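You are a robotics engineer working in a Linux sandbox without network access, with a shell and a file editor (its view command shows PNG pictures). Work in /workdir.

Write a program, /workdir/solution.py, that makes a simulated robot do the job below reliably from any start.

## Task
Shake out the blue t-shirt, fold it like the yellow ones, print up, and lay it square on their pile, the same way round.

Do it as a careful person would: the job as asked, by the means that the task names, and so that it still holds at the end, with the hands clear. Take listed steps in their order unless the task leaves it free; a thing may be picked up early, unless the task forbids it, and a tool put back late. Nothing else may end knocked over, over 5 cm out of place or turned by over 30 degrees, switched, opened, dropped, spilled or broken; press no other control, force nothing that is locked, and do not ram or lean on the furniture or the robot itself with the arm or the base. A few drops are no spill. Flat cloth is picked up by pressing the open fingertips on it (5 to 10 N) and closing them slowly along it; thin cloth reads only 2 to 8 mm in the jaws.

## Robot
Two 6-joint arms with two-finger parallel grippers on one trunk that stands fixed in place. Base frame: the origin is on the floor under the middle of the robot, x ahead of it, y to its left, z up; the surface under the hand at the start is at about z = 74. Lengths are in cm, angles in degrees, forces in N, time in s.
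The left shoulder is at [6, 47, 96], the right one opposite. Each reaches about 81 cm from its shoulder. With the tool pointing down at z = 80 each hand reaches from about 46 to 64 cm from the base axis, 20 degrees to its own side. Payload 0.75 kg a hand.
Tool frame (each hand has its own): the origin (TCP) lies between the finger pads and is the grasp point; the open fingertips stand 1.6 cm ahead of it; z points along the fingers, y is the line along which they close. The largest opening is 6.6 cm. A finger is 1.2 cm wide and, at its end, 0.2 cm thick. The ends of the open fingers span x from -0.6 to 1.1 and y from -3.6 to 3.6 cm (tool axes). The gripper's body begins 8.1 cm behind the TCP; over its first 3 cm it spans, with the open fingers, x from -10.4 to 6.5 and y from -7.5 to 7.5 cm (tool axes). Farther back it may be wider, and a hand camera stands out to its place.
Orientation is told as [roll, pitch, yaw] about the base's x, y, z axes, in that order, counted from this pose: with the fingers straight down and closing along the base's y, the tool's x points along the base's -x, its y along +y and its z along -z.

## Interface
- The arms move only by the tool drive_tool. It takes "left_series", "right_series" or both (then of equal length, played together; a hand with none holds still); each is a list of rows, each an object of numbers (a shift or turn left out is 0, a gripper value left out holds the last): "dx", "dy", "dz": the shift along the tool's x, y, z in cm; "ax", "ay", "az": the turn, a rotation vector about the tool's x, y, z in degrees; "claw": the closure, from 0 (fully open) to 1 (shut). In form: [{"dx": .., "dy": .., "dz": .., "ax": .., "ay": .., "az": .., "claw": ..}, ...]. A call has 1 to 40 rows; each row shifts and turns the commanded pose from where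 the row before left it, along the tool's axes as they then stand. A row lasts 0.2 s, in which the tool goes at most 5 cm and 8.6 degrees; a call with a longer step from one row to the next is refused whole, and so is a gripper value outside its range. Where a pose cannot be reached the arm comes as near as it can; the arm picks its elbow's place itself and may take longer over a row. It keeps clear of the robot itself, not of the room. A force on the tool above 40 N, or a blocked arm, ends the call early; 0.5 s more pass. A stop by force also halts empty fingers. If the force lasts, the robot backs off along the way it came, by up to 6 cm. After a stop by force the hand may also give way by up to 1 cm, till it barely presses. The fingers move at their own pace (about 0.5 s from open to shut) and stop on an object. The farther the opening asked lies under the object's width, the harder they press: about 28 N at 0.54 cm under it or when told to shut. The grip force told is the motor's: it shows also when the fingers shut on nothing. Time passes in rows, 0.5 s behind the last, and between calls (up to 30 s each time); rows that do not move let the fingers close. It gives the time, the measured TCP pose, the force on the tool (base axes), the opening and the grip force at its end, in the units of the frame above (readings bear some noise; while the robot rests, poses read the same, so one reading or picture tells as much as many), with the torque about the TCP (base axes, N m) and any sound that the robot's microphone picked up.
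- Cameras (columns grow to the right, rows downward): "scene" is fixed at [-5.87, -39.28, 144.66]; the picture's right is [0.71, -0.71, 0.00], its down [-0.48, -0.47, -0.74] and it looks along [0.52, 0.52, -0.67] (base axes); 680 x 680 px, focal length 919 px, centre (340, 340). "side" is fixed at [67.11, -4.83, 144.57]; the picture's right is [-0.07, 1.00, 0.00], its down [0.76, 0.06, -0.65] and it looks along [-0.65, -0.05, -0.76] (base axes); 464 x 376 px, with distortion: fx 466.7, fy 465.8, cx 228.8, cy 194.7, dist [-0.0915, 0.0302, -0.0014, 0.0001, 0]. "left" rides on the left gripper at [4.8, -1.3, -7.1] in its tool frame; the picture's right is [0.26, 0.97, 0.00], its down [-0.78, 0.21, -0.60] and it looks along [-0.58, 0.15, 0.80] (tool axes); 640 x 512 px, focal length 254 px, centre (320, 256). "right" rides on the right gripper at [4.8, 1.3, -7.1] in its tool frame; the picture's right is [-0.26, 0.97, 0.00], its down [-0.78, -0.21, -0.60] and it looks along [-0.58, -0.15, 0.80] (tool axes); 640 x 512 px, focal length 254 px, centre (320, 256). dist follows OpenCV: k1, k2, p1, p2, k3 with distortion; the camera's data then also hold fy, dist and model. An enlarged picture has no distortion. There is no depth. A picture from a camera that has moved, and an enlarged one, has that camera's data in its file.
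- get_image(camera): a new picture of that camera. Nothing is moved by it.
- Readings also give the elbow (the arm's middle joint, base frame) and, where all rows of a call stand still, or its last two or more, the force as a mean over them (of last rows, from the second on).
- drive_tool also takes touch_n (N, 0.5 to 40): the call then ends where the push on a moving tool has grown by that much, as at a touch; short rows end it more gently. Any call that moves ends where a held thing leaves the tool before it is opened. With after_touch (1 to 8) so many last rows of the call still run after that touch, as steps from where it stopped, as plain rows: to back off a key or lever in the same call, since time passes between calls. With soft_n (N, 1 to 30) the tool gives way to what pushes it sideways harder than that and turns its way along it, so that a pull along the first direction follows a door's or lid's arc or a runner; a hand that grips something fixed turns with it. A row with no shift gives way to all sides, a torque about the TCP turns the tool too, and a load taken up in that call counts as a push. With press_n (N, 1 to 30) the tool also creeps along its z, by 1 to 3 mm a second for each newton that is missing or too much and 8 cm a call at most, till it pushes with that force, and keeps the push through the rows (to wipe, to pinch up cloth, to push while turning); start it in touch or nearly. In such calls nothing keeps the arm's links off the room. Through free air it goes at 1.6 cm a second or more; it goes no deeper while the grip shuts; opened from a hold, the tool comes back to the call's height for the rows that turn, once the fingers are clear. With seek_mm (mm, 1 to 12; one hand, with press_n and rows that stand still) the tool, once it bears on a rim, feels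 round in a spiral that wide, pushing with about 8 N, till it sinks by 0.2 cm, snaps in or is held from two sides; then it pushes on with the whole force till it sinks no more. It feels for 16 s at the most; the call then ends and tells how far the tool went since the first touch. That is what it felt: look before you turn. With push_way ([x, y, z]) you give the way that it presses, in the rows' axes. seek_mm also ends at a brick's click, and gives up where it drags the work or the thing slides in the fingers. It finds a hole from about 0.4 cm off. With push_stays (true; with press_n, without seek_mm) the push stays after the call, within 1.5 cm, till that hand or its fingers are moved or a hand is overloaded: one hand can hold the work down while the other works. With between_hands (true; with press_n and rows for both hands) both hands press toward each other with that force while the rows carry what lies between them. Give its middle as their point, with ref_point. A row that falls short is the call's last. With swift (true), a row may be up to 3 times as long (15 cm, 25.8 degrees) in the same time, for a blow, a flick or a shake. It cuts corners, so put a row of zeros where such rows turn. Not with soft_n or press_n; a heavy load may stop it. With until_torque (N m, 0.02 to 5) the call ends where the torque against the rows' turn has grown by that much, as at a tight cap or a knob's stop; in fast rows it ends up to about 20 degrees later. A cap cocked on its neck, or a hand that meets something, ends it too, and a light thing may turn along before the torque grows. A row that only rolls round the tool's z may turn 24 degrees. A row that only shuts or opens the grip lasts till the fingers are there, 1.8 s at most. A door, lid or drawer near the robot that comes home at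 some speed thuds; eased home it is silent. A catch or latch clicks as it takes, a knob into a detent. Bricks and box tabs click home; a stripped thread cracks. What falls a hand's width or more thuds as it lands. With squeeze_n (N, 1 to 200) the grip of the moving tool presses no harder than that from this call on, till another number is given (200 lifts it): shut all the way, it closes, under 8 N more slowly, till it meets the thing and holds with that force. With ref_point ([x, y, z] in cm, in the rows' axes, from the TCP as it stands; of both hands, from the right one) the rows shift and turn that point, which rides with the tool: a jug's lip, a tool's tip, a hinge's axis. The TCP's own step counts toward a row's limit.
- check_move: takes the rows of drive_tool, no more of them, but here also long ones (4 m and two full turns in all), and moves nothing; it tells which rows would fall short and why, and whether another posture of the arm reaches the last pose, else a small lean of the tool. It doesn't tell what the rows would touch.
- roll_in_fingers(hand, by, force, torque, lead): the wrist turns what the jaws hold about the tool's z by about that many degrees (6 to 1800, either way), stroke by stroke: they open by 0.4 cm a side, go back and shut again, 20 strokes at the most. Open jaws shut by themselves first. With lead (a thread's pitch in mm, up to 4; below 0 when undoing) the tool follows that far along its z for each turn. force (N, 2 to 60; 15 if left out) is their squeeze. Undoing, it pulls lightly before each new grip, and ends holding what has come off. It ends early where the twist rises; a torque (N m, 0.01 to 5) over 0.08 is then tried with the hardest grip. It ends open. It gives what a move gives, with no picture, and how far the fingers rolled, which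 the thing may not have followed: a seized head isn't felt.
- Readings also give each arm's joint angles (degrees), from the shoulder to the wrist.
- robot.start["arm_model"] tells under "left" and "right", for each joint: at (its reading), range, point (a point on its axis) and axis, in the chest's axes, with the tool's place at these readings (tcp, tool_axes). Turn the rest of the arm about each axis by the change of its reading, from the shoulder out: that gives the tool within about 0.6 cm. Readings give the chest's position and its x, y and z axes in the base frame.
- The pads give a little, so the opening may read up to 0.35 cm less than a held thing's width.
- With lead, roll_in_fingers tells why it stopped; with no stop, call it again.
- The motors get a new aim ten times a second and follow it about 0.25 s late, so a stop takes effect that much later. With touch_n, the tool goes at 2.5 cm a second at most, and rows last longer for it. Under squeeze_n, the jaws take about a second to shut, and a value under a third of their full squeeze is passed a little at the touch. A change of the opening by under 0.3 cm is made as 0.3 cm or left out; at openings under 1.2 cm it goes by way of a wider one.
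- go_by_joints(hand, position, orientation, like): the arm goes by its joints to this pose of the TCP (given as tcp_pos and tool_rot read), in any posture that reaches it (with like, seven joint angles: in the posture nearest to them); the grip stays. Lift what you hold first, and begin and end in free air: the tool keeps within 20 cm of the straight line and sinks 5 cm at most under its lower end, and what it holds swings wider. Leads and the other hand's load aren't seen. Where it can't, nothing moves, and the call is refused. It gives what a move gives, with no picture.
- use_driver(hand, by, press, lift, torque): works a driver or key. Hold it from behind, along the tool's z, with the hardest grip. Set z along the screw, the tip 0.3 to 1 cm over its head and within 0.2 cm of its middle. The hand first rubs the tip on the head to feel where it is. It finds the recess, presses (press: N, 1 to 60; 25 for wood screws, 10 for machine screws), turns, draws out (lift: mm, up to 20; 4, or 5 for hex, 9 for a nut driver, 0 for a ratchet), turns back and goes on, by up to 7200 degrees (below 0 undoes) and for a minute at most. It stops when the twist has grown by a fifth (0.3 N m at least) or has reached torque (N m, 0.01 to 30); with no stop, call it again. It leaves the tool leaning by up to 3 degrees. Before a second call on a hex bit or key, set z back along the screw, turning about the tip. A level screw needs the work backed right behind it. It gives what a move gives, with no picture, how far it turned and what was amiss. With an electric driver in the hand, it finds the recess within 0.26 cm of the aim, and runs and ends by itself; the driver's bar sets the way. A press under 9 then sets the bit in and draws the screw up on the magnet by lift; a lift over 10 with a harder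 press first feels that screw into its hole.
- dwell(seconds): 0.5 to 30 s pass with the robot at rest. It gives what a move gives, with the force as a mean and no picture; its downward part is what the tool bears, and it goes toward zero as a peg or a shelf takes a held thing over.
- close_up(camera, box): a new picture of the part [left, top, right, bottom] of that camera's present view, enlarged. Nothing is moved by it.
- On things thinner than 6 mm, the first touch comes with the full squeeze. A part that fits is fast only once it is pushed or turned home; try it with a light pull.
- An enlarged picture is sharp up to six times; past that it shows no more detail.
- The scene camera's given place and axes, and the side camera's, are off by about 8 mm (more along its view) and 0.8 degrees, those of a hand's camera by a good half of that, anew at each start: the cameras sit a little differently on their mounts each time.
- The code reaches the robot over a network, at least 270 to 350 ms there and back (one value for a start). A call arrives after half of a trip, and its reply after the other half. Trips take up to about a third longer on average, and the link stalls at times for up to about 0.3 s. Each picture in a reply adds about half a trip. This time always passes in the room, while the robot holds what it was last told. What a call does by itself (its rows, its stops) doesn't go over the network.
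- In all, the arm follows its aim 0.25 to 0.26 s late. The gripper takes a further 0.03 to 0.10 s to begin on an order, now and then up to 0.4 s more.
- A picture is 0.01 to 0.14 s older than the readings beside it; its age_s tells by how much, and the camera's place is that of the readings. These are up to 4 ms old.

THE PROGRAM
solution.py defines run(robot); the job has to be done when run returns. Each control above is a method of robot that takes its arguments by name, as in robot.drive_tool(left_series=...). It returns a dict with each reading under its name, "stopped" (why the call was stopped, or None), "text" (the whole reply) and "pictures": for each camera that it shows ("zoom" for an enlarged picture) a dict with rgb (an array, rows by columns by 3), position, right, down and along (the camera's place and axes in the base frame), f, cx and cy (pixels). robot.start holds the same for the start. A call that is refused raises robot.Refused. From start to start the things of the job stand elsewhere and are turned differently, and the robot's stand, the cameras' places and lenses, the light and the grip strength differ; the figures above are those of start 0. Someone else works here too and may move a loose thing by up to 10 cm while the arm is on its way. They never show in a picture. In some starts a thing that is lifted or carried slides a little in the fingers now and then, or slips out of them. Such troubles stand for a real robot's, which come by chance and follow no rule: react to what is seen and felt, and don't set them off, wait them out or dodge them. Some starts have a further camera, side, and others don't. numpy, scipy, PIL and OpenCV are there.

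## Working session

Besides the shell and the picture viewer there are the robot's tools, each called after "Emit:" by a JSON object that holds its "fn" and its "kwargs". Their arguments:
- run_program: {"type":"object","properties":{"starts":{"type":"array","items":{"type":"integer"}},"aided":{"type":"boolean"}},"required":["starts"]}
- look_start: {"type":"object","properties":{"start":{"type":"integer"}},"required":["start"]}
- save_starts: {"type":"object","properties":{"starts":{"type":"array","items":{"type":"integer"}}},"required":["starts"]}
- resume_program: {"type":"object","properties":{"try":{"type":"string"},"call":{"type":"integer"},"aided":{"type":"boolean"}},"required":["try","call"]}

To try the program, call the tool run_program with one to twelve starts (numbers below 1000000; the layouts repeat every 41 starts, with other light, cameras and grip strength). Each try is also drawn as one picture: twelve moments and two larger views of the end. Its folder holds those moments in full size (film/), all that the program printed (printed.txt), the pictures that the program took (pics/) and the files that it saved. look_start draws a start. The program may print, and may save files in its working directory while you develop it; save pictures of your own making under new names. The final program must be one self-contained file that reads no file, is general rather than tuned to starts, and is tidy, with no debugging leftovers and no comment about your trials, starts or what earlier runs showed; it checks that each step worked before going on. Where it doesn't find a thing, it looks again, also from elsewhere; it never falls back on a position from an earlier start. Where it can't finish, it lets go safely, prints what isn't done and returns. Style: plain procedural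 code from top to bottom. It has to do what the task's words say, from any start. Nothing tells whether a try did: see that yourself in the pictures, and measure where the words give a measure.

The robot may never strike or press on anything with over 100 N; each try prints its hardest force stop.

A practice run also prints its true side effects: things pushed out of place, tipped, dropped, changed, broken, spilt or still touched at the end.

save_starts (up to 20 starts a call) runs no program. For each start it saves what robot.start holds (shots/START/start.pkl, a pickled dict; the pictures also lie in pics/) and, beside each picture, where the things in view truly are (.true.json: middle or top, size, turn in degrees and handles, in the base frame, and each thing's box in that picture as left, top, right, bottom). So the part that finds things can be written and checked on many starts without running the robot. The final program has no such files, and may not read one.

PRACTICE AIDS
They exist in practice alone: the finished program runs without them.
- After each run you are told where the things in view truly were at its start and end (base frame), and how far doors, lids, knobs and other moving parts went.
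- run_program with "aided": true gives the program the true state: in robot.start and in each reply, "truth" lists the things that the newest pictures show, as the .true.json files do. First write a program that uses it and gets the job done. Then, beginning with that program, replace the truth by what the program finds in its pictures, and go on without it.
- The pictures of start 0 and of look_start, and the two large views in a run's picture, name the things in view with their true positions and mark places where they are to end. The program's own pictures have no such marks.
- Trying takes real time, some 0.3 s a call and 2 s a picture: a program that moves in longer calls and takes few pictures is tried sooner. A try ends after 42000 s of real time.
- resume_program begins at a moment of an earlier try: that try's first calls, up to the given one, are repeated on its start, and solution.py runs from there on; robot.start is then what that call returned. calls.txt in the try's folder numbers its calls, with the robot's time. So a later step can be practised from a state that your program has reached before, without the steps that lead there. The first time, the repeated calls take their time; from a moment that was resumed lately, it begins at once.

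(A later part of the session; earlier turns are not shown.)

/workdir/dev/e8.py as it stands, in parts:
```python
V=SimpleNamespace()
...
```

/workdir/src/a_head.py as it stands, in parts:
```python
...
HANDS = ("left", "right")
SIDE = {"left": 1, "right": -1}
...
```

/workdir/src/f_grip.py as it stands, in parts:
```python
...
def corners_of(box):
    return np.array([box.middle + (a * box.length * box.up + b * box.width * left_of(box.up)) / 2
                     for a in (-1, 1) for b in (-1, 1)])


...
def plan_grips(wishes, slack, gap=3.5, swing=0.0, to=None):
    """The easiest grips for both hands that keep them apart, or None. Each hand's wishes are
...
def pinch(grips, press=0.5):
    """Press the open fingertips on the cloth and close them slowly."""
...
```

```bash
cd /workdir; cat src/g_look.py src/h_shake.py src/i_fold.py src/j_pile.py; cat dev/e8.py dev/tracer.py dev/build.sh
```

```text
# ---------------------------------------------------------------- looking

SURVEY = [(33, 25, 117, -20), (40, 35, 118, -90), (45, 22, 110, -150), (50, 22, 108, -70), (50, 18, 95, 0),
          (36, 19, 106, 25)]
LOOKS = [{"left": (33, 12, 116), "right": (33, -18, 116)}, {"left": (56, 13, 112), "right": (56, -16, 112)}]
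ASIDE = {"left": (36, 24, 108), "right": (36, -24, 108)}


def survey():
    """Calibrate on views from all sides, and find the pile and whatever else is in the way."""
    for hand in HANDS:
        anchor(hand)
    views = []
    for x, y, z, yaw in SURVEY:
        move({hand: upright(hand, (x, y * SIDE[hand], z), yaw) for hand in HANDS})
        views += [snap(hand) for hand in HANDS]
    overhead = look_down()
    if not calibrate(views + overhead):
        raise GiveUp("the cameras do not agree")
    S.goal = {hand: (*forward(hand, inverse(hand, *S.aim[hand]) + S.offset[hand][:6]), JAW) for hand in HANDS}
    height = pile_height(views + overhead)
    S.pile = height and find_pile(views + overhead, height)
    if not S.pile:
        raise GiveUp("no pile of yellow shirts is to be seen")
    clutter = find_clutter(views + overhead)
    S.right_bound = GRID[clutter][:, 1].max() if clutter.any() else -50.0
    trace("pile", S.pile.middle, bearing(S.pile.up), S.pile.height, S.pile.length, S.pile.width, S.right_bound)
    return overhead


def left_bound():
    return corners_of(S.pile)[:, 1].min()


def look_down():
    views = []
    for places in sorted(LOOKS, key=lambda places: norm(places["left"] - S.goal["left"][0])):
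        move({hand: upright(hand, places[hand], 60, 20) for hand in HANDS})
        views += [snap(hand) for hand in HANDS]
    return views


def look_at(place, height):
    """Two views by the left hand from straight over this place, turned against each other."""
    views, outward = [], bearing(place - S.shoulder["left"][:2])
    for yaw in (outward + 135, outward + 75):
        frame = tool_axes([0, 16, yaw])
        camera = above(place, height + 36)
        move({"left": tips_at("left", camera - frame @ [4.8, -1.3, -7.1 - TIP], frame, JAW),
              "right": upright("right", ASIDE["right"], 60)})
        views.append(snap("left"))
    return views


def see_shirt(views=None, height=0.3):
    views = views or look_down()
    shirt = find_shirt(views, height)
    if shirt is None:
        raise Mishap("the blue shirt is not to be seen")
    trace("seen", area(shirt.mask), area(shirt.ink), shirt=shirt, views=views)
    return shirt


def see_pile(near):
    views = look_at(near, S.pile.height)
    pile = find_pile(views, S.pile.height)
    if pile is None or max(abs(pile.length - S.pile.length), abs(pile.width - S.pile.width)) > 2.0:
        raise GiveUp("the pile of yellow shirts is not to be seen")
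    trace("pile", pile.middle, bearing(pile.up), pile.length, pile.width, [(t['centre'], t['yaw'] + 90) for t in S.reading.get('truth') or [] if 'yellow' in t['name']])
    S.pile = pile


# ---------------------------------------------------------------- shaking out

LANES = {"left": [(22, 8), (62, 14)], "right": [(20, -16), (62, -24)]}
SHIRT_LENGTH = 43.5
LANE_Y, HEM_X = -1.0, 26.4


def pull():
    """The force with which the cloth draws the hands together, friction included."""
    across = unit(S.goal["left"][0] - S.goal["right"][0])
    return float(np.subtract(S.reading["right_ft_force"], S.reading["left_ft_force"]) @ across)


def abreast(x, height, span, **more):
    """A leg that holds the two spots side by side over the middle of the free lane."""
    swing = wrap(90 - bearing(S.holding["left"].spot - S.holding["right"].spot))
    places = {hand: (x, LANE_Y + SIDE[hand] * span / 2, TABLE + height) for hand in HANDS}
    return holding_at(places, swing, **more)


def lift_and_shake(grips, spans, top):
    """Lift the shirt by two spots, part the hands till it is taut, and shake it. Returns the span."""
    pinch(grips)
    move({hand: pose(S.goal[hand][0] + 9 * UP) for hand in HANDS}, abreast(40, top - 8, spans[0] - 3),
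         abreast(39, top, spans[0]))
    span = spans[0]
    for wider in spans[1:]:
        move(abreast(39, top, wider))
        trace("span", wider, pull())
        if pull() > 24.0:
            break
        span = wider
    move(*[abreast(39, top + 2 - drop, span, step=14) for drop in (10, 0, 10, 0)], abreast(39, top + 2, span, rows=2),
         swift=True)
    return span


def spread_by_corners(shirt, skip=0):
    """Shake the heap out by two sharp corners that lie far apart, and lay it down away from the robot."""
    corners = find_corners(shirt)
    pairs = sorted(((a, b) for a in corners for b in corners if a.place[1] > b.place[1]),
                   key=lambda p: 12 * (p[0].share + p[1].share) - norm(p[0].place - p[1].place))
    plans = (plan_grips({"left": corner_wishes(shirt, left)[:1], "right": corner_wishes(shirt, right)[:1]}, 30,
                        swing=wrap(90 - bearing(left.place - right.place)), to=LANES) for left, right in pairs[skip:])
    span = lift_and_shake(next(filter(None, plans), None), (33, 37, 40, 43), 38.0)
    room = min(span, 2 * (left_bound() - LANE_Y - 3))
    move(abreast(32, 37.0, span, step=3.0), abreast(54, 8.0, room, step=4.0), abreast(62, 2.5, room, step=3.0))
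    let_go()


def spread_by_hem(shirt, hem):
    """Shake the shirt out by its hem's corners and lay it down toward the robot."""
    left, right = sorted(hem.corners, key=lambda corner: -corner.place[1])
    grips = plan_grips({"left": corner_wishes(shirt, left), "right": corner_wishes(shirt, right)}, 40,
                       swing=wrap(90 - bearing(left.place - right.place)), to=LANES)
    inner = [grip.spot - grip.way * grip.gap / 2 for grip in (grips or {}).values()]
    top, far = SHIRT_LENGTH + 4.0, HEM_X + SHIRT_LENGTH
    span = lift_and_shake(grips, grips and (norm(inner[0] - inner[1]) + 0.6,), top)
    move(abreast(far, top - 3, span, step=3.5), abreast(far, top - 5, span, rows=2),
         abreast(HEM_X + 1.5, 3.0, span, trail=(-12, 0), step=3.5), abreast(HEM_X, 1.6, span, trail=(-12, 0)))
    let_go((-0.3, 0.0))


# ---------------------------------------------------------------- folding

def lie_of(shirt):
    """How the shirt lies on the table, its end near the robot taken as the hem: the middle of that
    end, the way to the collar, the way to the left, and its width and length."""
    lower = shirt.points[:, 0] < shirt.points[:, 0].min() + 23
    left, right = straight_edge(shirt, heading(90), lower), straight_edge(shirt, heading(-90), lower)
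    across = unit(left.out - right.out)
    up, middle = -left_of(across), (left.middle + right.middle) / 2
    end = straight_edge(shirt, -up, slack=12)
    hem = middle + up * ((end.middle - middle) @ up)
    lie = SimpleNamespace(hem=hem, up=up, across=across, width=(left.middle - right.middle) @ across,
                          length=((shirt.points - hem) @ up).max(), taper=wrap(bearing(left.out) - bearing(-right.out)))
    trace("lie", hem, bearing(up), "width", lie.width, "length", lie.length, "taper", lie.taper, "end", bearing(end.out))
    return lie


def ends_of(shirt, point, way):
    """Where a line enters the shirt and where it leaves it."""
    points = point + np.arange(-50, 50, 0.2)[:, None] * way
    return points[value_at(shirt.mask, points) > 0.5][[0, -1]]


def fold_side(shirt, hand):
    """Fold this hand's side under: lift the line of the crease till the side hangs from it, and lay it back."""
    lie, other = lie_of(shirt), HANDS[hand == "left"]
    out, first = SIDE[hand] * lie.across, hand == "left"
    flap = (BODY_WIDTH - V.width) / 2 + V.extra * first
    near, far = ends_of(shirt, lie.hem + (lie.width / 2 - flap) * out, lie.up)
    grips = plan_grips({hand: [(far - inset * lie.up, out) for inset in (2.3, 3.0, 4.0, 5.0)],
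                        other: [(near + inset * lie.up, out) for inset in (1.5, 2.2, 3.0, 4.0)]}, 20, V.gap)
    pinch(grips)
    taut = 0.4 * unit(grips["left"].spot - grips["right"].spot)
    lift, rest = 15.0, 1.8
    inward = next(by for by in np.arange(lift - rest, -9, -0.5)
                  if norm(grips[hand].spot - by * out - S.shoulder[hand][:2]) < 78.3)

    def leg(by, height, **more):
        return holding_at({h: above(g.spot + SIDE[h] * taut + by * out, height) for h, g in grips.items()}, **more)

    end = lift - rest - inward + (1.5 if first else V.over)
    trace("fold", inward, end)
    move(leg(-0.15 * inward, 3.0, step=2.5), leg(-0.6 * inward, 0.6 * lift, step=3.0), leg(-inward, lift, step=3.0),
         leg(-inward, lift, rows=2), leg(end - 5.5, rest + 3, step=2.5))
    trim(HANDS)
    move(leg(end, rest, step=1.5), leg(end, rest))
    let_go(out)


# ---------------------------------------------------------------- onto the pile

PUSH_SKEW, PUSH_TURN, PILE_RADIUS = 35, 2.6, 11.5


def push_pile(shift, angle):
    """Slide the pile sideways and turn it, with the left hand's open fingertips low on its side."""
    pile = S.pile
    inward = left_of(pile.up) * np.sign(shift @ left_of(pile.up))
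    wanted = wrap(bearing(shift) - angle / 2 - bearing(inward))
    skew = np.clip(wanted, -PUSH_SKEW, PUSH_SKEW)
    shift = turned(shift, skew - wanted) * heading(skew - wanted)[0]
    aside = -pile.width / 2 * np.tan(np.radians(skew)) - PILE_RADIUS ** 2 * np.radians(angle) / norm(shift)
    contact = np.clip(aside, 5.0 - pile.length / 2, pile.length / 2 - 5.0) * left_of(inward) - (pile.width / 2 + 0.2) * inward

    def path(frame):
        stops = [(0.0, 4.0, 20.0), (0.0, 3.6, pile.height + 3), (0.0, 3.2, 0.8), (0.0, 1.5, 0.8)]
        stops += [(share, 0.0, 0.8) for share in (0.0, 0.25, 0.5, 0.75, 1.0)] + [(1.0, 2.5, 1.5), (1.0, 3.0, 14.0)]
        for share, back, height in stops:
            place = (pile.middle + share * turned(shift, (share - 1) * angle / 2)
                     + turned(contact - back * inward, share * angle))
            now = turn(UP * share * angle) @ frame
            yield above(place, height) - TIP * now[:, 2], now

    frames = [tilted(tool_axes([0, 0, bearing(inward) + flip]), inward, lean)
              for lean in (15, 8, 25, 0, -8, -16) for flip in (0, 180)]
    fitting = [frame for frame in frames if all(reaches("left", *stop) for stop in list(path(frame))[1:-1])
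               and all(body_clear(*stop) for stop in list(path(frame))[1:5])]
    trace("push", shift, angle, skew, aside, bearing(inward), len(fitting))
    if not fitting:
        raise Mishap("the pile's side is out of reach")
    legs = [{"left": pose(*stop, JAW)} for stop in path(fitting[0])]
    move(legs[0] | {"right": upright("right", ASIDE["right"], 60)}, legs[1])
    trim(["left"])
    move(*[leg | {"step": 1.5} for leg in legs[2:-1]], legs[-1])
    return pile.middle + shift


def overreach(pile):
    """By how much the right hand is short of ease in laying a shirt on this pile."""
    far, near = (pile.middle + along * pile.up - 6 * left_of(pile.up) for along in (13.0, -9.5))
    shoulder = S.shoulder["right"][:2]
    return max(norm(far - shoulder) - 75, 0) + max(norm(near - shoulder) - 69, 0) + max(30.5 - near[0], 0)


def draw_pile_near(bound):
    """Slide the pile toward the right hand until that reaches its far end, but not past y = bound."""
    options = [(overreach(S.pile) - 0.5, 0.0, 0.0, 0.0)]
    for far in range(3, 30):
        for skew in (15, 0, -15, -30):
            for angle in np.linspace(-1, 1, 15) * min(42, PUSH_TURN * far):
                way = bearing(S.pile.up) - 90 + skew + angle / 2
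                pile = SimpleNamespace(**vars(S.pile) | {"middle": S.pile.middle + far * heading(way),
                                                         "up": turned(S.pile.up, angle)})
                if corners_of(pile)[:, 1].min() > bound:
                    cost = overreach(pile) + 0.1 * far + 0.03 * abs(angle) + 0.01 * abs(skew)
                    options.append((cost, far, way, angle))
    cost, far, way, angle = min(options)
    trace("draw", overreach(S.pile), cost, far, way, angle)
    if far:
        S.trail.append(S.pile)
        see_pile(push_pile(far * heading(way), angle))
    trace("reach", overreach(S.pile), left_bound())


def make_room():
    """Slide the pile to the left if it stands where the shirt is to be spread."""
    see_pile(S.pile.middle)
    if left_bound() < 19.3:
        far = max(23.0 - left_bound(), 5.0)
        S.trail.append(S.pile)
        see_pile(push_pile(far * heading(95), np.clip(-bearing(S.pile.up), -PUSH_TURN * far, 0)))


def lay_on_pile(shirt, pile):
    """Lift the strip by the line of its cross fold, and lay it on the pile from the collar's end back."""
    lie = lie_of(shirt)
    line = lie.hem + (lie.length - pile.length - 0.5) * lie.up
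    edges = dict(zip(HANDS, ends_of(shirt, line, -lie.across)))
    swing = wrap(bearing(pile.up) - bearing(lie.up))
    grips = plan_grips({hand: [(edges[hand] - SIDE[hand] * V.inset * lie.across, lie.up)] for hand in HANDS}, 10, V.take_gap, swing,
                       {hand: corners_of(pile)[(hand == "left")::2] for hand in HANDS})
    pinch(grips)
    hanging = pile.length - 1.0
    centre = (edges["left"] + edges["right"]) / 2
    ends = {hand: pile.middle + (pile.length / 2 - hanging) * pile.up
            + ((grip.spot - centre) @ lie.across + 0.3 * SIDE[hand]) * left_of(pile.up) for hand, grip in grips.items()}

    def lifted(height, **more):
        return holding_at({hand: above(grip.spot + 0.3 * SIDE[hand] * lie.across, height) for hand, grip in grips.items()}, **more)

    def over(by, height, trail=0.0, **more):
        return holding_at({hand: above(ends[hand] + by * pile.up, pile.height + height) for hand in HANDS}, swing,
                          trail * pile.up, **more)

    start = next(by for by in np.arange(hanging + 2.5, 0, -0.5)
                 if norm(ends["right"] + by * pile.up - S.shoulder["right"][:2]) < 78.5)
    trace("lay", hanging, start, swing)
    move(lifted(4, step=2.0), lifted(hanging + pile.height + 4, step=3.0))
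    move(over(start - 4, hanging + 3.5, step=3.0), over(start, hanging + 2.5, step=2.0, rows=3))
    film("hang", HANDS)
    move(over(start - 2, hanging - 1, step=2.5), over(0.5 * hanging, 0.55 * hanging, 8, step=2.5), over(3, 4.5, 15, step=2.5))
    trim(HANDS)
    move(over(0, 1.8, 15, step=1.5), over(0, 1.8, 15))
    let_go(-pile.up)


def see_top():
    """The blue shirt's rectangle on the pile, and its print."""
    shirt = see_shirt(look_at(S.pile.middle, S.pile.height + 2), S.pile.height + 1.0)
    top = box_of(shirt.mask, S.pile.up)
    trace("top", (top.middle - S.pile.middle) @ np.array([S.pile.up, left_of(S.pile.up)]).T, wrap(bearing(top.up) - bearing(S.pile.up)), top.length, top.width, area(shirt.mask) / top.length / top.width)
    return top


def put_pile_back():
    """Slide the pile, the blue shirt on it, back the way that it came."""
    S.pile.height += 2.0
    for goal in S.trail[::-1]:
        home = S.trail[0]
        if norm(home.middle - S.pile.middle) < 2.0 and abs(wrap(bearing(home.up) - bearing(S.pile.up))) < 12:
            break
        middle = push_pile(goal.middle - S.pile.middle, wrap(bearing(goal.up) - bearing(S.pile.up)))
        S.pile.middle, S.pile.up = middle, goal.up
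        S.pile.height -= 2.0
        top = see_top()
        S.pile.height += 2.0
        S.pile.middle, S.pile.up = top.middle, top.up


V=SimpleNamespace()
STARTS=[0,13,18,22, 2,4,36,10,11,17,25,27]
def recover():
    let_go()
    for h in HANDS:
        if S.adrift[h]:
            move({h:pose(S.goal[h][0]+6*UP*(S.goal[h][0][2]<100))}); anchor(h)
def twice(step,height=0.3,views=None):
    for n in range(3):
        try: return step(see_shirt(views if n==0 else None,height))
        except Missed as e:
            trace('MISHAP',e); recover()
    raise Mishap('missed thrice')
def last(s):
    if not hasattr(V,'drawn'): V.drawn=1; draw_pile_near(s.points[:,1].max()+3.5)
    lay_on_pile(s,S.pile)
def run(robot):
    wake(robot); k=STARTS.index(start_id()) if start_id() in STARTS else start_id()%12
    V.inset=[1.5,2.5,3.5,4.3][k%4]; V.width=[17.5,16.3,18.3][k//4]; V.extra=1.0; V.over=[0.5,-1][k//2%2]; V.gap=[3.5,4.2][k%2]; V.take_gap=[4,5,3.5][k%3]
    trace('variant',vars(V))
    try:
        views=survey(); make_room()
        twice(spread_by_corners,views=views)
        twice(lambda s: spread_by_hem(s,find_hem(s)))
        twice(lambda s: fold_side(s,'left'))
        twice(lambda s: fold_side(s,'right'))
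        twice(last,0.6)
        top=see_top(); 'mock' in os.getcwd() or print('top',((top.middle-S.pile.middle)@np.array([S.pile.up,left_of(S.pile.up)]).T).round(1),round(top.length,1),round(top.width,1))
    except Exception as e:
        import traceback; trace('STOP',traceback.format_exc()); print('stop:',str(e)[:60])
        try: recover(); see_shirt()
        except Exception: pass
import os, time, pickle
T = SimpleNamespace(t0=time.time(), n=0, k=0, last=time.time())
np.set_printoptions(suppress=True, linewidth=250, precision=2)
def start_id():
    try: return int(os.getcwd().split('start')[-1].split('_')[0])
    except Exception: return -1
def blue():
    for t in (S.reading.get('truth') or []):
        if 'blue' in t['name']: T.blue = t
    return getattr(T, 'blue', None)
def trace(*a, reading=False, view=None, image=None, data=None, shirt=None, views=None):
    s = ' '.join(('%.2f' % x) if isinstance(x, float) else str(x) for x in a)
    if reading or view is not None: T.n += 1
    if reading:
        r = S.reading
        s = '#%d %s real %.0f t %.1f %s' % (T.n, s, time.time() - T.t0, r['time_s'], r['stopped'] or '')
        for h in HANDS:
            p, f = true_pose(h)
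            s += '\n      %s goal %s err %s tilt %.0f F %s w %.2f' % (h[0], S.goal[h][0].round(1), (p - S.goal[h][0]).round(1), np.degrees(np.arccos(min(-f[2, 2], 1))), r[h + '_ft_force'], r[h + '_grip_width'])
        for k in r:
            if 'reach' in k or 'sound' in k or 'heard' in k: s += '\n      !! %s %s' % (k, r[k])
        b = blue()
        if b: s += '\n      own %s neck %s open %s' % (b.get('own_corners'), b.get('neck'), b.get('lies_open'))
    if view is not None:
        s = '#%d %s' % (T.n, s)
        cv2.imwrite('v%03d.png' % T.n, view.rgb[..., ::-1])
        with open('v%03d.pkl' % T.n, 'wb') as f:
            pickle.dump(({k: v for k, v in vars(view).items() if k != 'rgb'}, S.offset, S.reading.get('truth')), f)
    if shirt is not None: image=show(views,shirt.mask,[c.place for c in find_corners(shirt)],ink=shirt.ink)
    if image is not None:
        T.k += 1
        cv2.imwrite('i%03d_%s.jpg' % (T.n, a[0]), np.ascontiguousarray(image[..., ::-1]))
    if data is not None:
        with open('d%03d_%s.pkl' % (T.n, a[0]), 'wb') as f: pickle.dump(data, f)
    with open('trace.txt', 'a') as f: f.write(s + '\n')
def film(tag, more=()):
    for c in ['side' if 'side' in S.robot.start['pictures'] else 'scene', *more]:
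        p = S.robot.get_image(camera=c)['pictures'][c]; T.n += 1
        trace(tag + '_' + c, image=p['rgb'])

def show(views,mask=None,marks=(),height=0.3,box=(14,76,-48,48),lines=(),ink=None):
    ims=np.array([from_above(v,np.dstack([v.rgb,(~S.fingers[v.hand]).astype(np.uint8)]),height) for v in views])
    sl=np.where(ims[...,3]>0,[slant(v) for v in views],999); im=np.take_along_axis(ims[...,:3],sl.argmin(0)[None,...,None],0)[0].copy()
    px=lambda p:tuple(int(round(x)) for x in ((np.array(p)[:2]-ORIGIN)*SCALE)[::-1])
    for m,c in((mask,(255,255,255)),(ink,(0,255,0))):
        if m is not None: cv2.drawContours(im,cv2.findContours(m.astype(np.uint8),cv2.RETR_LIST,1)[0],-1,c,1)
    for m in marks: cv2.circle(im,px(m),2,(255,0,255),-1)
    for l in lines:
        for a,b in zip(l[:-1],l[1:]): cv2.line(im,px(a),px(b),(0,255,255),1)
    i0,j0=((np.array(box[::2])-ORIGIN)*SCALE).astype(int); i1,j1=((np.array(box[1::2])-ORIGIN)*SCALE).astype(int)
    return im[i0:i1,j0:j1][::-1,::-1].copy()
#!/bin/bash
# usage: build.sh experiment.py
cd /workdir; cat src/[a-y]_*.py dev/tracer.py "$@" > solution.py; python3 -m py_compile solution.py && wc -l solution.py
```

```bash
cd /workdir; python3 - <<'E'
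p='src/j_pile.py'; s=open(p).read()
old=s[s.index("    grips = plan_grips({hand: [(edges[hand]"):s.index("    pinch(grips)\n    hanging")]
new='''    plans = (plan_grips({hand: [(edges[hand] - SIDE[hand] * inset * lie.across, lie.up)] for hand in HANDS}, 10, V.take_gap,
                        swing, {hand: corners_of(pile)[(hand == "left")::2] for hand in HANDS})
             for inset in np.arange(V.inset, 0.9, -0.4))
    grips = next(filter(None, plans), None)
'''
s=s.replace(old,new); open(p,'w').write(s)
p='dev/e8.py'; s=open(p).read()
s=s.replace("[1.5,2.5,3.5,4.3]","[1.5,2.4,3.2,3.9]"); open(p,'w').write(s)
E
bash dev/build.sh dev/e8.py; cd dev; time python3 mock.py 0 22 10 27 2>&1 | tail -30; grep -h "^pinch" /tmp/mock_start22/trace.txt
```

```text
1143 solution.py
   0 211 ('TOUCH', 'let_go', 'right') ('TOUCH', 'let_go', 'left')
   22 217 ('TOUCH', 'let_go', 'right')
   10 227 ('TOUCH', 'let_go', 'right')
   27 225 ('TOUCH', 'let_go', 'right')
pinch [(array([33.1,  3. ]), 26, 0), (array([ 48.4, -14.7]), 9, 0)]
pinch [(array([32.8, 14.2]), 226, 0), (array([ 32.8, -16.2]), -45, 0)]
pinch [(array([63.7,  6.9]), -20, -36), (array([25.9,  7. ]), 0, 0)]
pinch [(array([25.9, -8. ]), 0, 0), (array([63.1, -7.9]), 10, -36)]
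pinch [(array([44.8,  3.7]), 90, 18), (array([44.8, -5.7]), 90, -39)]
real	0m25.791s
user	0m25.655s
sys	0m0.261s
```

```bash
cd /workdir/dev; cat mock.py
```

```text
"""Kinematic stand-in for the robot: checks limits and that the code runs."""
import sys, os, pickle, json, glob, numpy as np, importlib.util
N=[]
def note(*a):
    if a not in N: N.append(a)
def cloud(mod,h,p,f):
    B=mod.BODY; B=np.vstack([B,(B[:,None]+B).reshape(-1,3)[::3]/2,[[0,0,0]]]); pts=mod.joint_axes(h,mod.inverse(h,p,f))[1]
    ring=[a*f[:,0]+b*f[:,1] for a,b in((4,0),(-4,0),(0,4),(0,-4))]
    arm=[p-f[:,2]*z+r for z in (12,16,20,24) for r in ring]+[pts[2]+t*(pts[3]-pts[2])+4*np.array(r) for t in np.arange(0,1.01,.15) for r in((1,0,0),(-1,0,0),(0,1,0),(0,-1,0),(0,0,1),(0,0,-1))]
    return np.vstack([p+B@f.T,arm])
def make(mod,s):
    st=pickle.load(open(f'/workdir/shots/{s}/start.pkl','rb')); th=[]
    for f in glob.glob(f'/workdir/shots/{s}/pics/*true.json'): th+=json.load(open(f))['things']
    st['truth']=th
    class Rb:
        class Refused(Exception): pass
        start=st; t=0
        P={h:(np.array(st[h+'_tcp_pos']),mod.tool_axes(st[h+'_tool_rot'])) for h in mod.HANDS}; W={h:6.6 for h in mod.HANDS}
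        def rd(self):
            r=dict(st); r['time_s']=self.t; r['stopped']=None; r['text']=''
            for h,(p,f) in self.P.items():
                r[h+'_tcp_pos']=p.round(2).tolist(); r[h+'_tool_rot']=mod.Rotation.from_matrix(f@mod.TOOL_DOWN).as_euler('xyz',degrees=True).tolist(); r[h+'_grip_width']=max(self.W[h],.4)
            return r
        def drive_tool(self,swift=False,**k):
            m=3 if swift else 1
            n=len(k.get('left_series') or k.get('right_series')); assert n<=40; worst=99
            for i in range(n):
                for h in mod.HANDS:
                    if not k.get(h+'_series'): continue
                    r=k[h+'_series'][i]; p,f=self.P[h]; d=np.array([r['dx'],r['dy'],r['dz']]); a=np.array([r['ax'],r['ay'],r['az']])
                    assert np.linalg.norm(d)<=5*m and np.linalg.norm(a)<=8.6*m,r
                    q0=mod.inverse(h,p,f); self.P[h]=(p+f@d,f@mod.turn(a)); self.W[h]=6.6*(1-r['claw']); q=mod.inverse(h,*self.P[h])
                    if abs(q-q0).max()>25*m: note('JUMP',sys._getframe(2).f_code.co_name,h)
                    if getattr(mod.S,'pile',None) is not None and not mod.body_clear(self.P[h][0]+[0,0,.6],self.P[h][1]) and sys._getframe(2).f_code.co_name!='push_pile': note('TOUCH',sys._getframe(2).f_code.co_name,h)
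                d=np.linalg.norm(cloud(mod,'left',*self.P['left'])[:,None]-cloud(mod,'right',*self.P['right']),axis=2).min()
                if d<worst: worst=d; at=[self.P[h][0].round() for h in mod.HANDS]
            if worst<4.5: note('NEAR',sys._getframe(2).f_code.co_name,round(worst))
            self.t+=.2*n+.85
            return self.rd()
        def go_by_joints(self,hand,position,orientation,like): self.P[hand]=(np.array(position),mod.tool_axes(orientation)); return self.rd()
        def get_image(self,camera): self.t+=.5; return {'pictures':{camera:st['pictures'][camera]}}
        def check_move(self,**k): return {'text':''}
        def dwell(self,seconds): return self.rd()
    return Rb()

def poly(mod,pts):
    import cv2
    m=np.zeros(mod.GRID.shape[:2],np.uint8); cv2.fillPoly(m,[((np.array(pts)-mod.ORIGIN)*mod.SCALE)[:,::-1].round().astype(np.int32)],1); return mod.shape_of(m>0,m<0)
def stub(mod,st):
    S=mod.S; th={t['name']+('U' if t.get('foot_top_z',[0,0])[1]>77 else ''):t for t in st['truth']}
    p=th.get('folded yellow t-shirtU') or dict(centre=[45.5,38.2],yaw=-85); up=mod.heading(p['yaw']+90); c=np.array(p['centre'][:2]); l=mod.left_of(up)
    mk=poly(mod,[c+a*11*up+b*9.2*l for a,b in((1,1),(1,-1),(-1,-1),(-1,1))]).mask
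    mod.calibrate=lambda v:setattr(S,'fingers',{}) or True
    PP=[c,up]; mod.pile_height=lambda v:4.0
    mod.find_pile=lambda v,h:mod.SimpleNamespace(middle=PP[0],up=PP[1],height=4.0,length=22.6,width=18.6)
    pp=mod.push_pile
    def push(sh,a):
        r=pp(sh,a); PP[:]=r,mod.turned(PP[1],a); return r
    mod.push_pile=push
    n=th['checked napkin']; ne=max(q[1] for q in n['corners']+n['own_corners'])
    mod.find_clutter=lambda v:(mod.GRID[...,1]<ne)&(mod.GRID[...,1]>-56)&(abs(mod.GRID[...,0]-n['centre'][0])<5)
    mod.show=lambda *a,**k:np.zeros((4,4,3),np.uint8)
    own=np.array(th['blue t-shirt']['own_corners'])[:,:2]; Q=mod.turn(mod.UP*(mod.bearing(own[3]-own[2])-mod.bearing([-4.1,20.1])))[:2,:2]
    cur=[[own[2]+Q@(np.array(q)-[38.1,-20.7]) for q in [(38.3,-23),(46.2,-19),(44,-11),(43,-2),(36,-0.5),(33.2,1.9),(29,-1.6),(27.5,-8),(32,-19),(36,-18)]]]
    mod.find_shirt=lambda v,h:poly(mod,cur[0])
    def wrapf(name,after):
        f=getattr(mod,name,None)
        if f is None: return
        def g(*a,**k):
            r=f(*a,**k); cur[0]=after(*a,**k); return r
        setattr(mod,name,g)
    half=[(0,16.1),(25.5,16.1),(24.5,19.8),(33.3,24.3),(38.5,14),(43.5,5),(42,0)] if os.environ.get('FLAT') else [(0,16.1),(25.5,16.1),(25.5,19.8),(31,20),(38.3,13),(43.5,5),(42,0)]
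    full=half+[(u,-v) for u,v in half[-2::-1]]
    def a1(*a,**k):
        m=mod.LANE_Y
        return [(92-x,y) for x,y in [(60,m+16),(39,m+16),(36,m+20),(33,m+19),(28,m+20),(34,m+10),(36,m),(34,m-10),(28,m-21),(38,m-16),(60,m-16)]]
    wrapf('spread_by_corners',a1)
    Y=[0]
    def a2(*a):
        Y[0]=mod.LANE_Y; return [(24.5+u,Y[0]+v) for u,v in full]
    wrapf('spread_by_hem',a2)
    wrapf('fold_side',lambda s,h:[(24.5+u,Y[0]+(h=='left')*2+np.clip(v,-99 if h=='left' else -8.7,7.7 if h=='left' else 8.7)) for u,v in full])
    wrapf('fold_in_half',lambda *a:[(65.3-u,Y[0]+v) for u,v in((21,9.4),(43.5,9.4),(43.5,-9.4),(21,-9.4))])
    wrapf('lay_on_pile',lambda *a:None)
    mod.find_shirt=lambda v,h:poly(mod,cur[0] if cur[0] is not None else mod.corners_of(S.pile)[[0,1,3,2]])
if __name__=='__main__':
    for s in map(int,sys.argv[1:]):
        d=f'/tmp/mock_start{s}'; os.system(f'rm -rf {d}'); os.makedirs(d); os.chdir(d)
        sp=importlib.util.spec_from_file_location('sol','/workdir/solution.py'); mod=importlib.util.module_from_spec(sp); sp.loader.exec_module(mod)
        r=make(mod,s%41); stub(mod,r.start); mod.run(r); print('  ',s,round(r.t),*N); N.clear()
```

```bash
cd /workdir/dev; sed -i "s/note('TOUCH',sys._getframe(2).f_code.co_name,h)/note('TOUCH',sys._getframe(2).f_code.co_name,h,*(self.P[h][0].round().tolist() if os.environ.get('WHERE') else ()))/" mock.py; WHERE=1 python3 mock.py 0 22 10 2>&1 | tail
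```

```text
   0 211 ('TOUCH', 'let_go', 'right', 26.0, 10.0, 78.0) ('TOUCH', 'let_go', 'right', 26.0, 10.0, 79.0) ('TOUCH', 'let_go', 'left', 26.0, -10.0, 79.0)
   22 217 ('TOUCH', 'let_go', 'right', 26.0, 10.0, 78.0) ('TOUCH', 'let_go', 'right', 26.0, 10.0, 79.0)
   10 227 ('TOUCH', 'let_go', 'right', 26.0, 10.0, 78.0) ('TOUCH', 'let_go', 'right', 26.0, 11.0, 79.0)
```

Emit:
{"fn": "run_program", "kwargs": {"starts": [0,13,18,22,2,4,36,10,11,17,25,27]}}

```text
start 0: the program ran to its end; ended at 182 s after 85 calls; force stops 0; side effects: none; picture: runs/011_start0/film.png
truly, at the start (base frame, cm): blue t-shirt middle [36.7, -9.7, 77.2], its own corners (two of the hem, then the upper outer ends) [[29.1, -7.5, 74.1], [36.2, -9.2, 74.1], [38.1, -20.7, 74.1], [34.0, -0.6, 74.1]], the middle of its top edge [43.9, -14.6, 74.5], 21% lying open; checked napkin middle [40.2, -43.4, 76.5], its own corners [[38.0, -43.2, 75.2], [38.1, -31.9, 74.4], [40.0, -54.7, 77.2], [36.7, -49.5, 74.0]], 19% lying open; folded yellow t-shirt middle [45.3, 36.2, 77.1], turned -76.0 degrees; folded yellow t-shirt middle [46.6, 36.3, 75.0], turned -79.0 degrees
truly, at the end (base frame, cm): blue t-shirt middle [47.0, -3.7, 74.7], its own corners (two of the hem, then the upper outer ends) [[25.2, 2.3, 74.2], [24.4, -13.8, 75.2], [55.4, -17.8, 74.1], [57.7, 0.0, 74.1]], the middle of its top edge [66.9, -1.7, 74.2], 70% lying open
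stop: an arm fell short

start 13: the program ran to its end; ended at 265 s after 122 calls; force stops 0; side effects: guest pile was pushed out of place; picture: runs/011_start13/film.png
truly, at the start (base frame, cm): blue t-shirt middle [37.8, -5.6, 77.2], its own corners (two of the hem, then the upper outer ends) [[30.0, -3.7, 74.1], [37.2, -5.0, 74.1], [39.6, -16.5, 74.1], [34.7, 3.4, 74.1]], the middle of its top edge [45.1, -10.2, 74.5], 20% lying open; checked napkin middle [40.2, -43.4, 76.5], its own corners [[38.0, -43.2, 75.2], [38.1, -31.9, 74.4], [40.0, -54.7, 77.2], [36.7, -49.5, 74.0]], 19% lying open; folded yellow t-shirt middle [45.6, 32.0, 77.1], turned -86.0 degrees; folded yellow t-shirt middle [46.9, 31.5, 75.0], turned -89.0 degrees
truly, at the end (base frame, cm): blue t-shirt middle [40.5, 26.0, 79.8], its own corners (two of the hem, then the upper outer ends) [[46.4, 31.5, 79.0], [46.9, 19.8, 78.8], [45.4, 24.0, 78.7], [44.2, 27.3, 78.7]], the middle of its top edge [51.0, 26.5, 78.3], 29% lying open; folded yellow t-shirt middle [42.7, 25.8, 77.1], turned -95.0 degrees; folded yellow t-shirt middle [44.0, 25.4, 75.0], turned -98.0 degrees; checked napkin middle [40.2, -43.4, 76.5], its own corners [[38.0, -43.2, 75.2], [38.1, -31.9, 74.4], [40.0, -54.7, 77.2], [36.7, -49.5, 74.0]], 19% lying open
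top [-1.4  0.9] 20.8 22.1

start 18: the program ran to its end; ended at 79 s after 47 calls; force stops 0; side effects: none; picture: runs/011_start18/film.png
truly, at the start (base frame, cm): blue t-shirt middle [38.3, -9.4, 77.2], its own corners (two of the hem, then the upper outer ends) [[30.3, -9.3, 74.1], [37.6, -9.0, 74.1], [42.5, -19.6, 74.1], [33.3, -1.3, 74.1]], the middle of its top edge [46.5, -12.2, 74.5], 21% lying open; checked napkin middle [40.2, -43.4, 76.5], its own corners [[38.0, -43.2, 75.2], [38.1, -31.9, 74.4], [40.0, -54.7, 77.2], [36.7, -49.5, 74.0]], 19% lying open
truly, at the end (base frame, cm): blue t-shirt middle [38.3, -9.5, 77.1], its own corners (two of the hem, then the upper outer ends) [[30.3, -9.3, 74.1], [37.6, -9.0, 74.1], [43.1, -19.3, 74.1], [33.5, -1.8, 74.1]], the middle of its top edge [46.5, -12.2, 74.5], 20% lying open; folded yellow t-shirt middle [45.5, 38.2, 77.1], turned -85.0 degrees
stop: stopped in row 3 (right hand): the held thing left the tool;

start 22: the program ran to its end; ended at 258 s after 121 calls; force stops 0; side effects: guest pile was pushed out of place; picture: runs/011_start22/film.png
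truly, at the start (base frame, cm): blue t-shirt middle [41.0, -4.7, 77.2], its own corners (two of the hem, then the upper outer ends) [[33.2, -6.3, 74.1], [40.2, -4.5, 74.1], [47.3, -13.8, 74.1], [34.4, 2.1, 74.1]], the middle of its top edge [49.6, -5.7, 74.5], 21% lying open; folded yellow t-shirt middle [45.4, 32.9, 77.1], turned -92.0 degrees; folded yellow t-shirt middle [46.4, 31.8, 75.0], turned -95.0 degrees; checked napkin middle [40.2, -43.4, 76.5], its own corners [[38.0, -43.2, 75.2], [38.1, -31.9, 74.4], [40.0, -54.7, 77.2], [36.7, -49.5, 74.0]], 19% lying open
truly, at the end (base frame, cm): blue t-shirt middle [39.7, 25.3, 79.9], its own corners (two of the hem, then the upper outer ends) [[44.4, 28.8, 78.4], [45.6, 19.6, 78.6], [44.6, 23.7, 79.1], [45.8, 27.3, 78.2]], the middle of its top edge [48.7, 24.5, 78.3], 26% lying open; folded yellow t-shirt middle [41.7, 24.6, 77.1], turned -93.0 degrees; folded yellow t-shirt middle [43.3, 24.5, 75.0], turned -93.0 degrees; checked napkin middle [40.2, -43.4, 76.5], its own corners [[38.0, -43.2, 75.2], [38.1, -31.9, 74.4], [40.0, -54.7, 77.2], [36.7, -49.5, 74.0]], 19% lying open
top [-1.7  0.7] 22.6 19.8

start 2: the program ran to its end; ended at 154 s after 75 calls; force stops 0; side effects: guest pile was pushed out of place; picture: runs/011_start2/film.png
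truly, at the start (base frame, cm): blue t-shirt middle [32.6, -12.5, 77.2], its own corners (two of the hem, then the upper outer ends) [[24.7, -13.2, 74.1], [31.9, -12.1, 74.1], [37.9, -22.1, 74.1], [26.8, -5.0, 74.1]], the middle of its top edge [41.0, -14.4, 74.5], 20% lying open; folded yellow t-shirt middle [40.9, 21.7, 77.1], turned -80.0 degrees; folded yellow t-shirt middle [42.2, 21.8, 75.0], turned -83.0 degrees; checked napkin middle [35.2, -48.4, 76.5], its own corners [[33.0, -48.2, 75.2], [33.1, -36.9, 74.4], [35.0, -59.7, 77.2], [31.7, -54.5, 74.0]], 19% lying open
truly, at the end (base frame, cm): blue t-shirt middle [47.1, -2.2, 74.7], its own corners (two of the hem, then the upper outer ends) [[25.2, 11.3, 74.2], [28.2, -19.9, 75.0], [60.7, -23.0, 74.1], [58.7, 21.2, 74.5]], the middle of its top edge [58.1, -3.3, 74.2], 79% lying open; folded yellow t-shirt middle [39.6, 33.4, 77.1], turned -88.0 degrees; folded yellow t-shirt middle [40.7, 33.1, 75.0], turned -89.0 degrees
stop: stopped in row 4 (left hand): the held thing left the tool;

start 4: the program ran to its end; ended at 290 s after 127 calls; force stops 0; side effects: guest pile was pushed out of place; picture: runs/011_start4/film.png
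truly, at the start (base frame, cm): blue t-shirt middle [32.5, -3.9, 77.2], its own corners (two of the hem, then the upper outer ends) [[24.6, -3.2, 74.1], [31.9, -3.5, 74.1], [36.0, -14.4, 74.1], [28.2, 4.5, 74.1]], the middle of its top edge [40.5, -7.4, 74.5], 21% lying open; checked napkin middle [35.2, -43.4, 76.5], its own corners [[33.0, -43.2, 75.2], [33.1, -31.9, 74.4], [35.0, -54.7, 77.2], [31.7, -49.5, 74.0]], 19% lying open; folded yellow t-shirt middle [41.5, 29.5, 77.1], turned -115.0 degrees; folded yellow t-shirt middle [42.0, 28.9, 75.0], turned -117.0 degrees
truly, at the end (base frame, cm): blue t-shirt middle [41.5, 22.5, 79.6], its own corners (two of the hem, then the upper outer ends) [[51.6, 30.6, 78.2], [46.7, 10.7, 77.9], [50.0, 18.1, 79.0], [49.4, 28.8, 80.1]], the middle of its top edge [51.5, 21.8, 78.2], 32% lying open; folded yellow t-shirt middle [40.3, 22.1, 77.1], turned -99.0 degrees; folded yellow t-shirt middle [41.2, 21.3, 75.0], turned -100.0 degrees; checked napkin middle [35.2, -43.4, 76.5], its own corners [[33.0, -43.2, 75.2], [33.1, -31.9, 74.4], [35.0, -54.7, 77.2], [31.7, -49.5, 74.0]], 19% lying open
top [-0.2 -0.4] 21.9 25.6

start 36: the program ran to its end; ended at 285 s after 127 calls; force stops 0; side effects: guest pile was pushed out of place; picture: runs/011_start36/film.png
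truly, at the start (base frame, cm): blue t-shirt middle [37.4, -8.3, 77.2], its own corners (two of the hem, then the upper outer ends) [[29.8, -5.9, 74.1], [36.9, -7.8, 74.1], [38.5, -19.3, 74.1], [35.0, 0.8, 74.1]], the middle of its top edge [44.4, -13.4, 74.5], 20% lying open; folded yellow t-shirt middle [45.8, 24.7, 77.1], turned -55.0 degrees; folded yellow t-shirt middle [46.9, 24.3, 75.0], turned -58.0 degrees; checked napkin middle [40.2, -43.4, 76.5], its own corners [[38.0, -43.2, 75.2], [38.1, -31.9, 74.4], [40.0, -54.7, 77.2], [36.7, -49.5, 74.0]], 19% lying open
truly, at the end (base frame, cm): blue t-shirt middle [39.7, 24.6, 79.8], its own corners (two of the hem, then the upper outer ends) [[46.7, 29.3, 78.3], [46.0, 19.9, 78.8], [46.7, 21.6, 78.3], [44.7, 23.1, 78.6]], the middle of its top edge [51.1, 24.8, 78.3], 27% lying open; folded yellow t-shirt middle [41.2, 24.0, 77.1], turned -95.0 degrees; folded yellow t-shirt middle [42.3, 23.6, 75.0], turned -95.0 degrees; checked napkin middle [40.2, -43.4, 76.5], its own corners [[38.0, -43.2, 75.2], [38.1, -31.9, 74.4], [40.0, -54.7, 77.2], [36.7, -49.5, 74.0]], 19% lying open
top [-0.9  0.8] 22.8 19.0

start 10: the program ran to its end; ended at 280 s after 127 calls; force stops 0; side effects: none; picture: runs/011_start10/film.png
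truly, at the start (base frame, cm): blue t-shirt middle [32.0, -12.2, 77.2], its own corners (two of the hem, then the upper outer ends) [[24.8, -15.5, 74.1], [31.3, -12.1, 74.1], [40.2, -19.6, 74.1], [24.1, -7.1, 74.1]], the middle of its top edge [40.7, -11.3, 74.5], 20% lying open; folded yellow t-shirt middle [40.7, 26.5, 77.1], turned -100.0 degrees; folded yellow t-shirt middle [41.6, 25.1, 75.0], turned -102.0 degrees; checked napkin middle [35.2, -48.4, 76.5], its own corners [[33.0, -48.2, 75.2], [33.1, -36.9, 74.4], [35.0, -59.7, 77.2], [31.7, -54.5, 74.0]], 19% lying open
truly, at the end (base frame, cm): blue t-shirt middle [37.7, 23.1, 79.8], its own corners (two of the hem, then the upper outer ends) [[44.9, 24.6, 79.8], [42.6, 17.3, 78.3], [43.2, 17.8, 78.3], [44.8, 23.4, 79.0]], the middle of its top edge [49.5, 21.0, 78.3], 28% lying open; folded yellow t-shirt middle [38.8, 22.9, 77.1], turned -94.0 degrees; folded yellow t-shirt middle [40.0, 22.6, 75.0], turned -95.0 degrees; checked napkin middle [35.2, -48.4, 76.5], its own corners [[33.0, -48.2, 75.2], [33.1, -36.9, 74.4], [35.0, -59.7, 77.2], [31.7, -54.5, 74.0]], 19% lying open
top [-0.3 -0.4] 23.1 19.5

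start 11: the program ran to its end; ended at 182 s after 86 calls; force stops 0; side effects: none; picture: runs/011_start11/film.png
truly, at the start (base frame, cm): blue t-shirt middle [39.2, -10.8, 77.2], its own corners (two of the hem, then the upper outer ends) [[31.4, -12.3, 74.1], [38.5, -10.6, 74.1], [45.3, -20.0, 74.1], [32.8, -3.9, 74.1]], the middle of its top edge [47.8, -12.1, 74.5], 21% lying open; folded yellow t-shirt middle [45.4, 30.3, 77.1], turned -84.0 degrees; folded yellow t-shirt middle [46.7, 30.0, 75.0], turned -87.0 degrees; checked napkin middle [40.2, -43.4, 76.5], its own corners [[38.0, -43.2, 75.2], [38.1, -31.9, 74.4], [40.0, -54.7, 77.2], [36.7, -49.5, 74.0]], 19% lying open
truly, at the end (base frame, cm): blue t-shirt middle [46.7, -0.8, 74.6], its own corners (two of the hem, then the upper outer ends) [[25.4, 1.7, 74.2], [23.8, -11.1, 75.2], [54.5, -18.5, 74.1], [58.6, 9.5, 74.1]], the middle of its top edge [66.6, 1.0, 74.2], 70% lying open; folded yellow t-shirt middle [45.4, 30.3, 77.1], turned -84.0 degrees
stop: an arm fell short

start 17: the program ran to its end; ended at 154 s after 75 calls; force stops 0; side effects: none; picture: runs/011_start17/film.png
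truly, at the start (base frame, cm): blue t-shirt middle [37.8, -1.2, 77.2], its own corners (two of the hem, then the upper outer ends) [[30.2, -3.5, 74.1], [37.0, -1.0, 74.1], [44.9, -9.6, 74.1], [30.6, 4.9, 74.1]], the middle of its top edge [46.4, -1.4, 74.5], 21% lying open; folded yellow t-shirt middle [45.7, 29.7, 77.1], turned -75.0 degrees; folded yellow t-shirt middle [47.0, 29.9, 75.0], turned -78.0 degrees; checked napkin middle [40.2, -43.4, 76.5], its own corners [[38.0, -43.2, 75.2], [38.1, -31.9, 74.4], [40.0, -54.7, 77.2], [36.7, -49.5, 74.0]], 19% lying open
truly, at the end (base frame, cm): blue t-shirt middle [47.9, -2.9, 74.7], its own corners (two of the hem, then the upper outer ends) [[26.2, 10.0, 74.2], [29.8, -19.2, 74.2], [60.3, -24.1, 74.1], [58.7, 20.1, 75.4]], the middle of its top edge [51.3, -1.6, 74.2], 75% lying open; folded yellow t-shirt middle [45.6, 33.9, 77.1], turned -88.0 degrees; folded yellow t-shirt middle [46.7, 33.3, 75.0], turned -91.0 degrees
stop: stopped in row 4 (left hand): the held thing left the tool;

start 25: the program ran to its end; ended at 266 s after 126 calls; force stops 0; side effects: guest pile was pushed out of place; picture: runs/011_start25/film.png
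truly, at the start (base frame, cm): blue t-shirt middle [40.0, -10.1, 77.2], its own corners (two of the hem, then the upper outer ends) [[32.3, -8.2, 74.1], [39.4, -9.6, 74.1], [41.7, -21.0, 74.1], [37.0, -1.1, 74.1]], the middle of its top edge [47.3, -14.8, 74.5], 21% lying open; folded yellow t-shirt middle [45.8, 18.7, 77.1], turned -84.0 degrees; folded yellow t-shirt middle [47.2, 18.4, 75.0], turned -86.0 degrees; checked napkin middle [40.2, -53.4, 76.5], its own corners [[38.0, -53.2, 75.2], [38.1, -41.9, 74.4], [40.0, -64.7, 77.2], [36.7, -59.5, 74.0]], 19% lying open
truly, at the end (base frame, cm): blue t-shirt middle [47.5, 0.2, 74.8], its own corners (two of the hem, then the upper outer ends) [[26.3, 2.4, 74.2], [27.1, -5.4, 74.2], [57.5, -4.7, 74.1], [58.2, 2.6, 74.1]], the middle of its top edge [66.0, 0.8, 74.2], 50% lying open; folded yellow t-shirt middle [40.9, 25.6, 77.1], turned -91.0 degrees; folded yellow t-shirt middle [42.3, 25.6, 75.0], turned -92.0 degrees
stop: stopped in row 3 (left hand): the held thing left the tool;

start 27: the program ran to its end; ended at 150 s after 75 calls; force stops 0; side effects: none; picture: runs/011_start27/film.png
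truly, at the start (base frame, cm): blue t-shirt middle [35.8, -11.8, 77.2], its own corners (two of the hem, then the upper outer ends) [[28.1, -9.8, 74.1], [35.2, -11.3, 74.1], [37.5, -22.7, 74.1], [32.9, -2.8, 74.1]], the middle of its top edge [43.1, -16.5, 74.5], 21% lying open; folded yellow t-shirt middle [40.4, 28.8, 77.1], turned -88.0 degrees; folded yellow t-shirt middle [41.5, 28.1, 75.0], turned -91.0 degrees; checked napkin middle [35.2, -48.4, 76.5], its own corners [[33.0, -48.2, 75.2], [33.1, -36.9, 74.4], [35.0, -59.7, 77.2], [31.7, -54.5, 74.0]], 19% lying open
truly, at the end (base frame, cm): blue t-shirt middle [46.3, -1.5, 74.8], its own corners (two of the hem, then the upper outer ends) [[24.5, 11.8, 74.4], [28.3, -19.6, 74.2], [59.0, -22.3, 74.1], [58.4, 20.9, 75.5]], the middle of its top edge [56.6, -1.5, 74.2], 75% lying open; folded yellow t-shirt middle [39.9, 32.9, 77.1], turned -87.0 degrees; folded yellow t-shirt middle [41.1, 32.4, 75.0], turned -89.0 degrees
stop: stopped in row 4 (left hand): the held thing left the tool;
```

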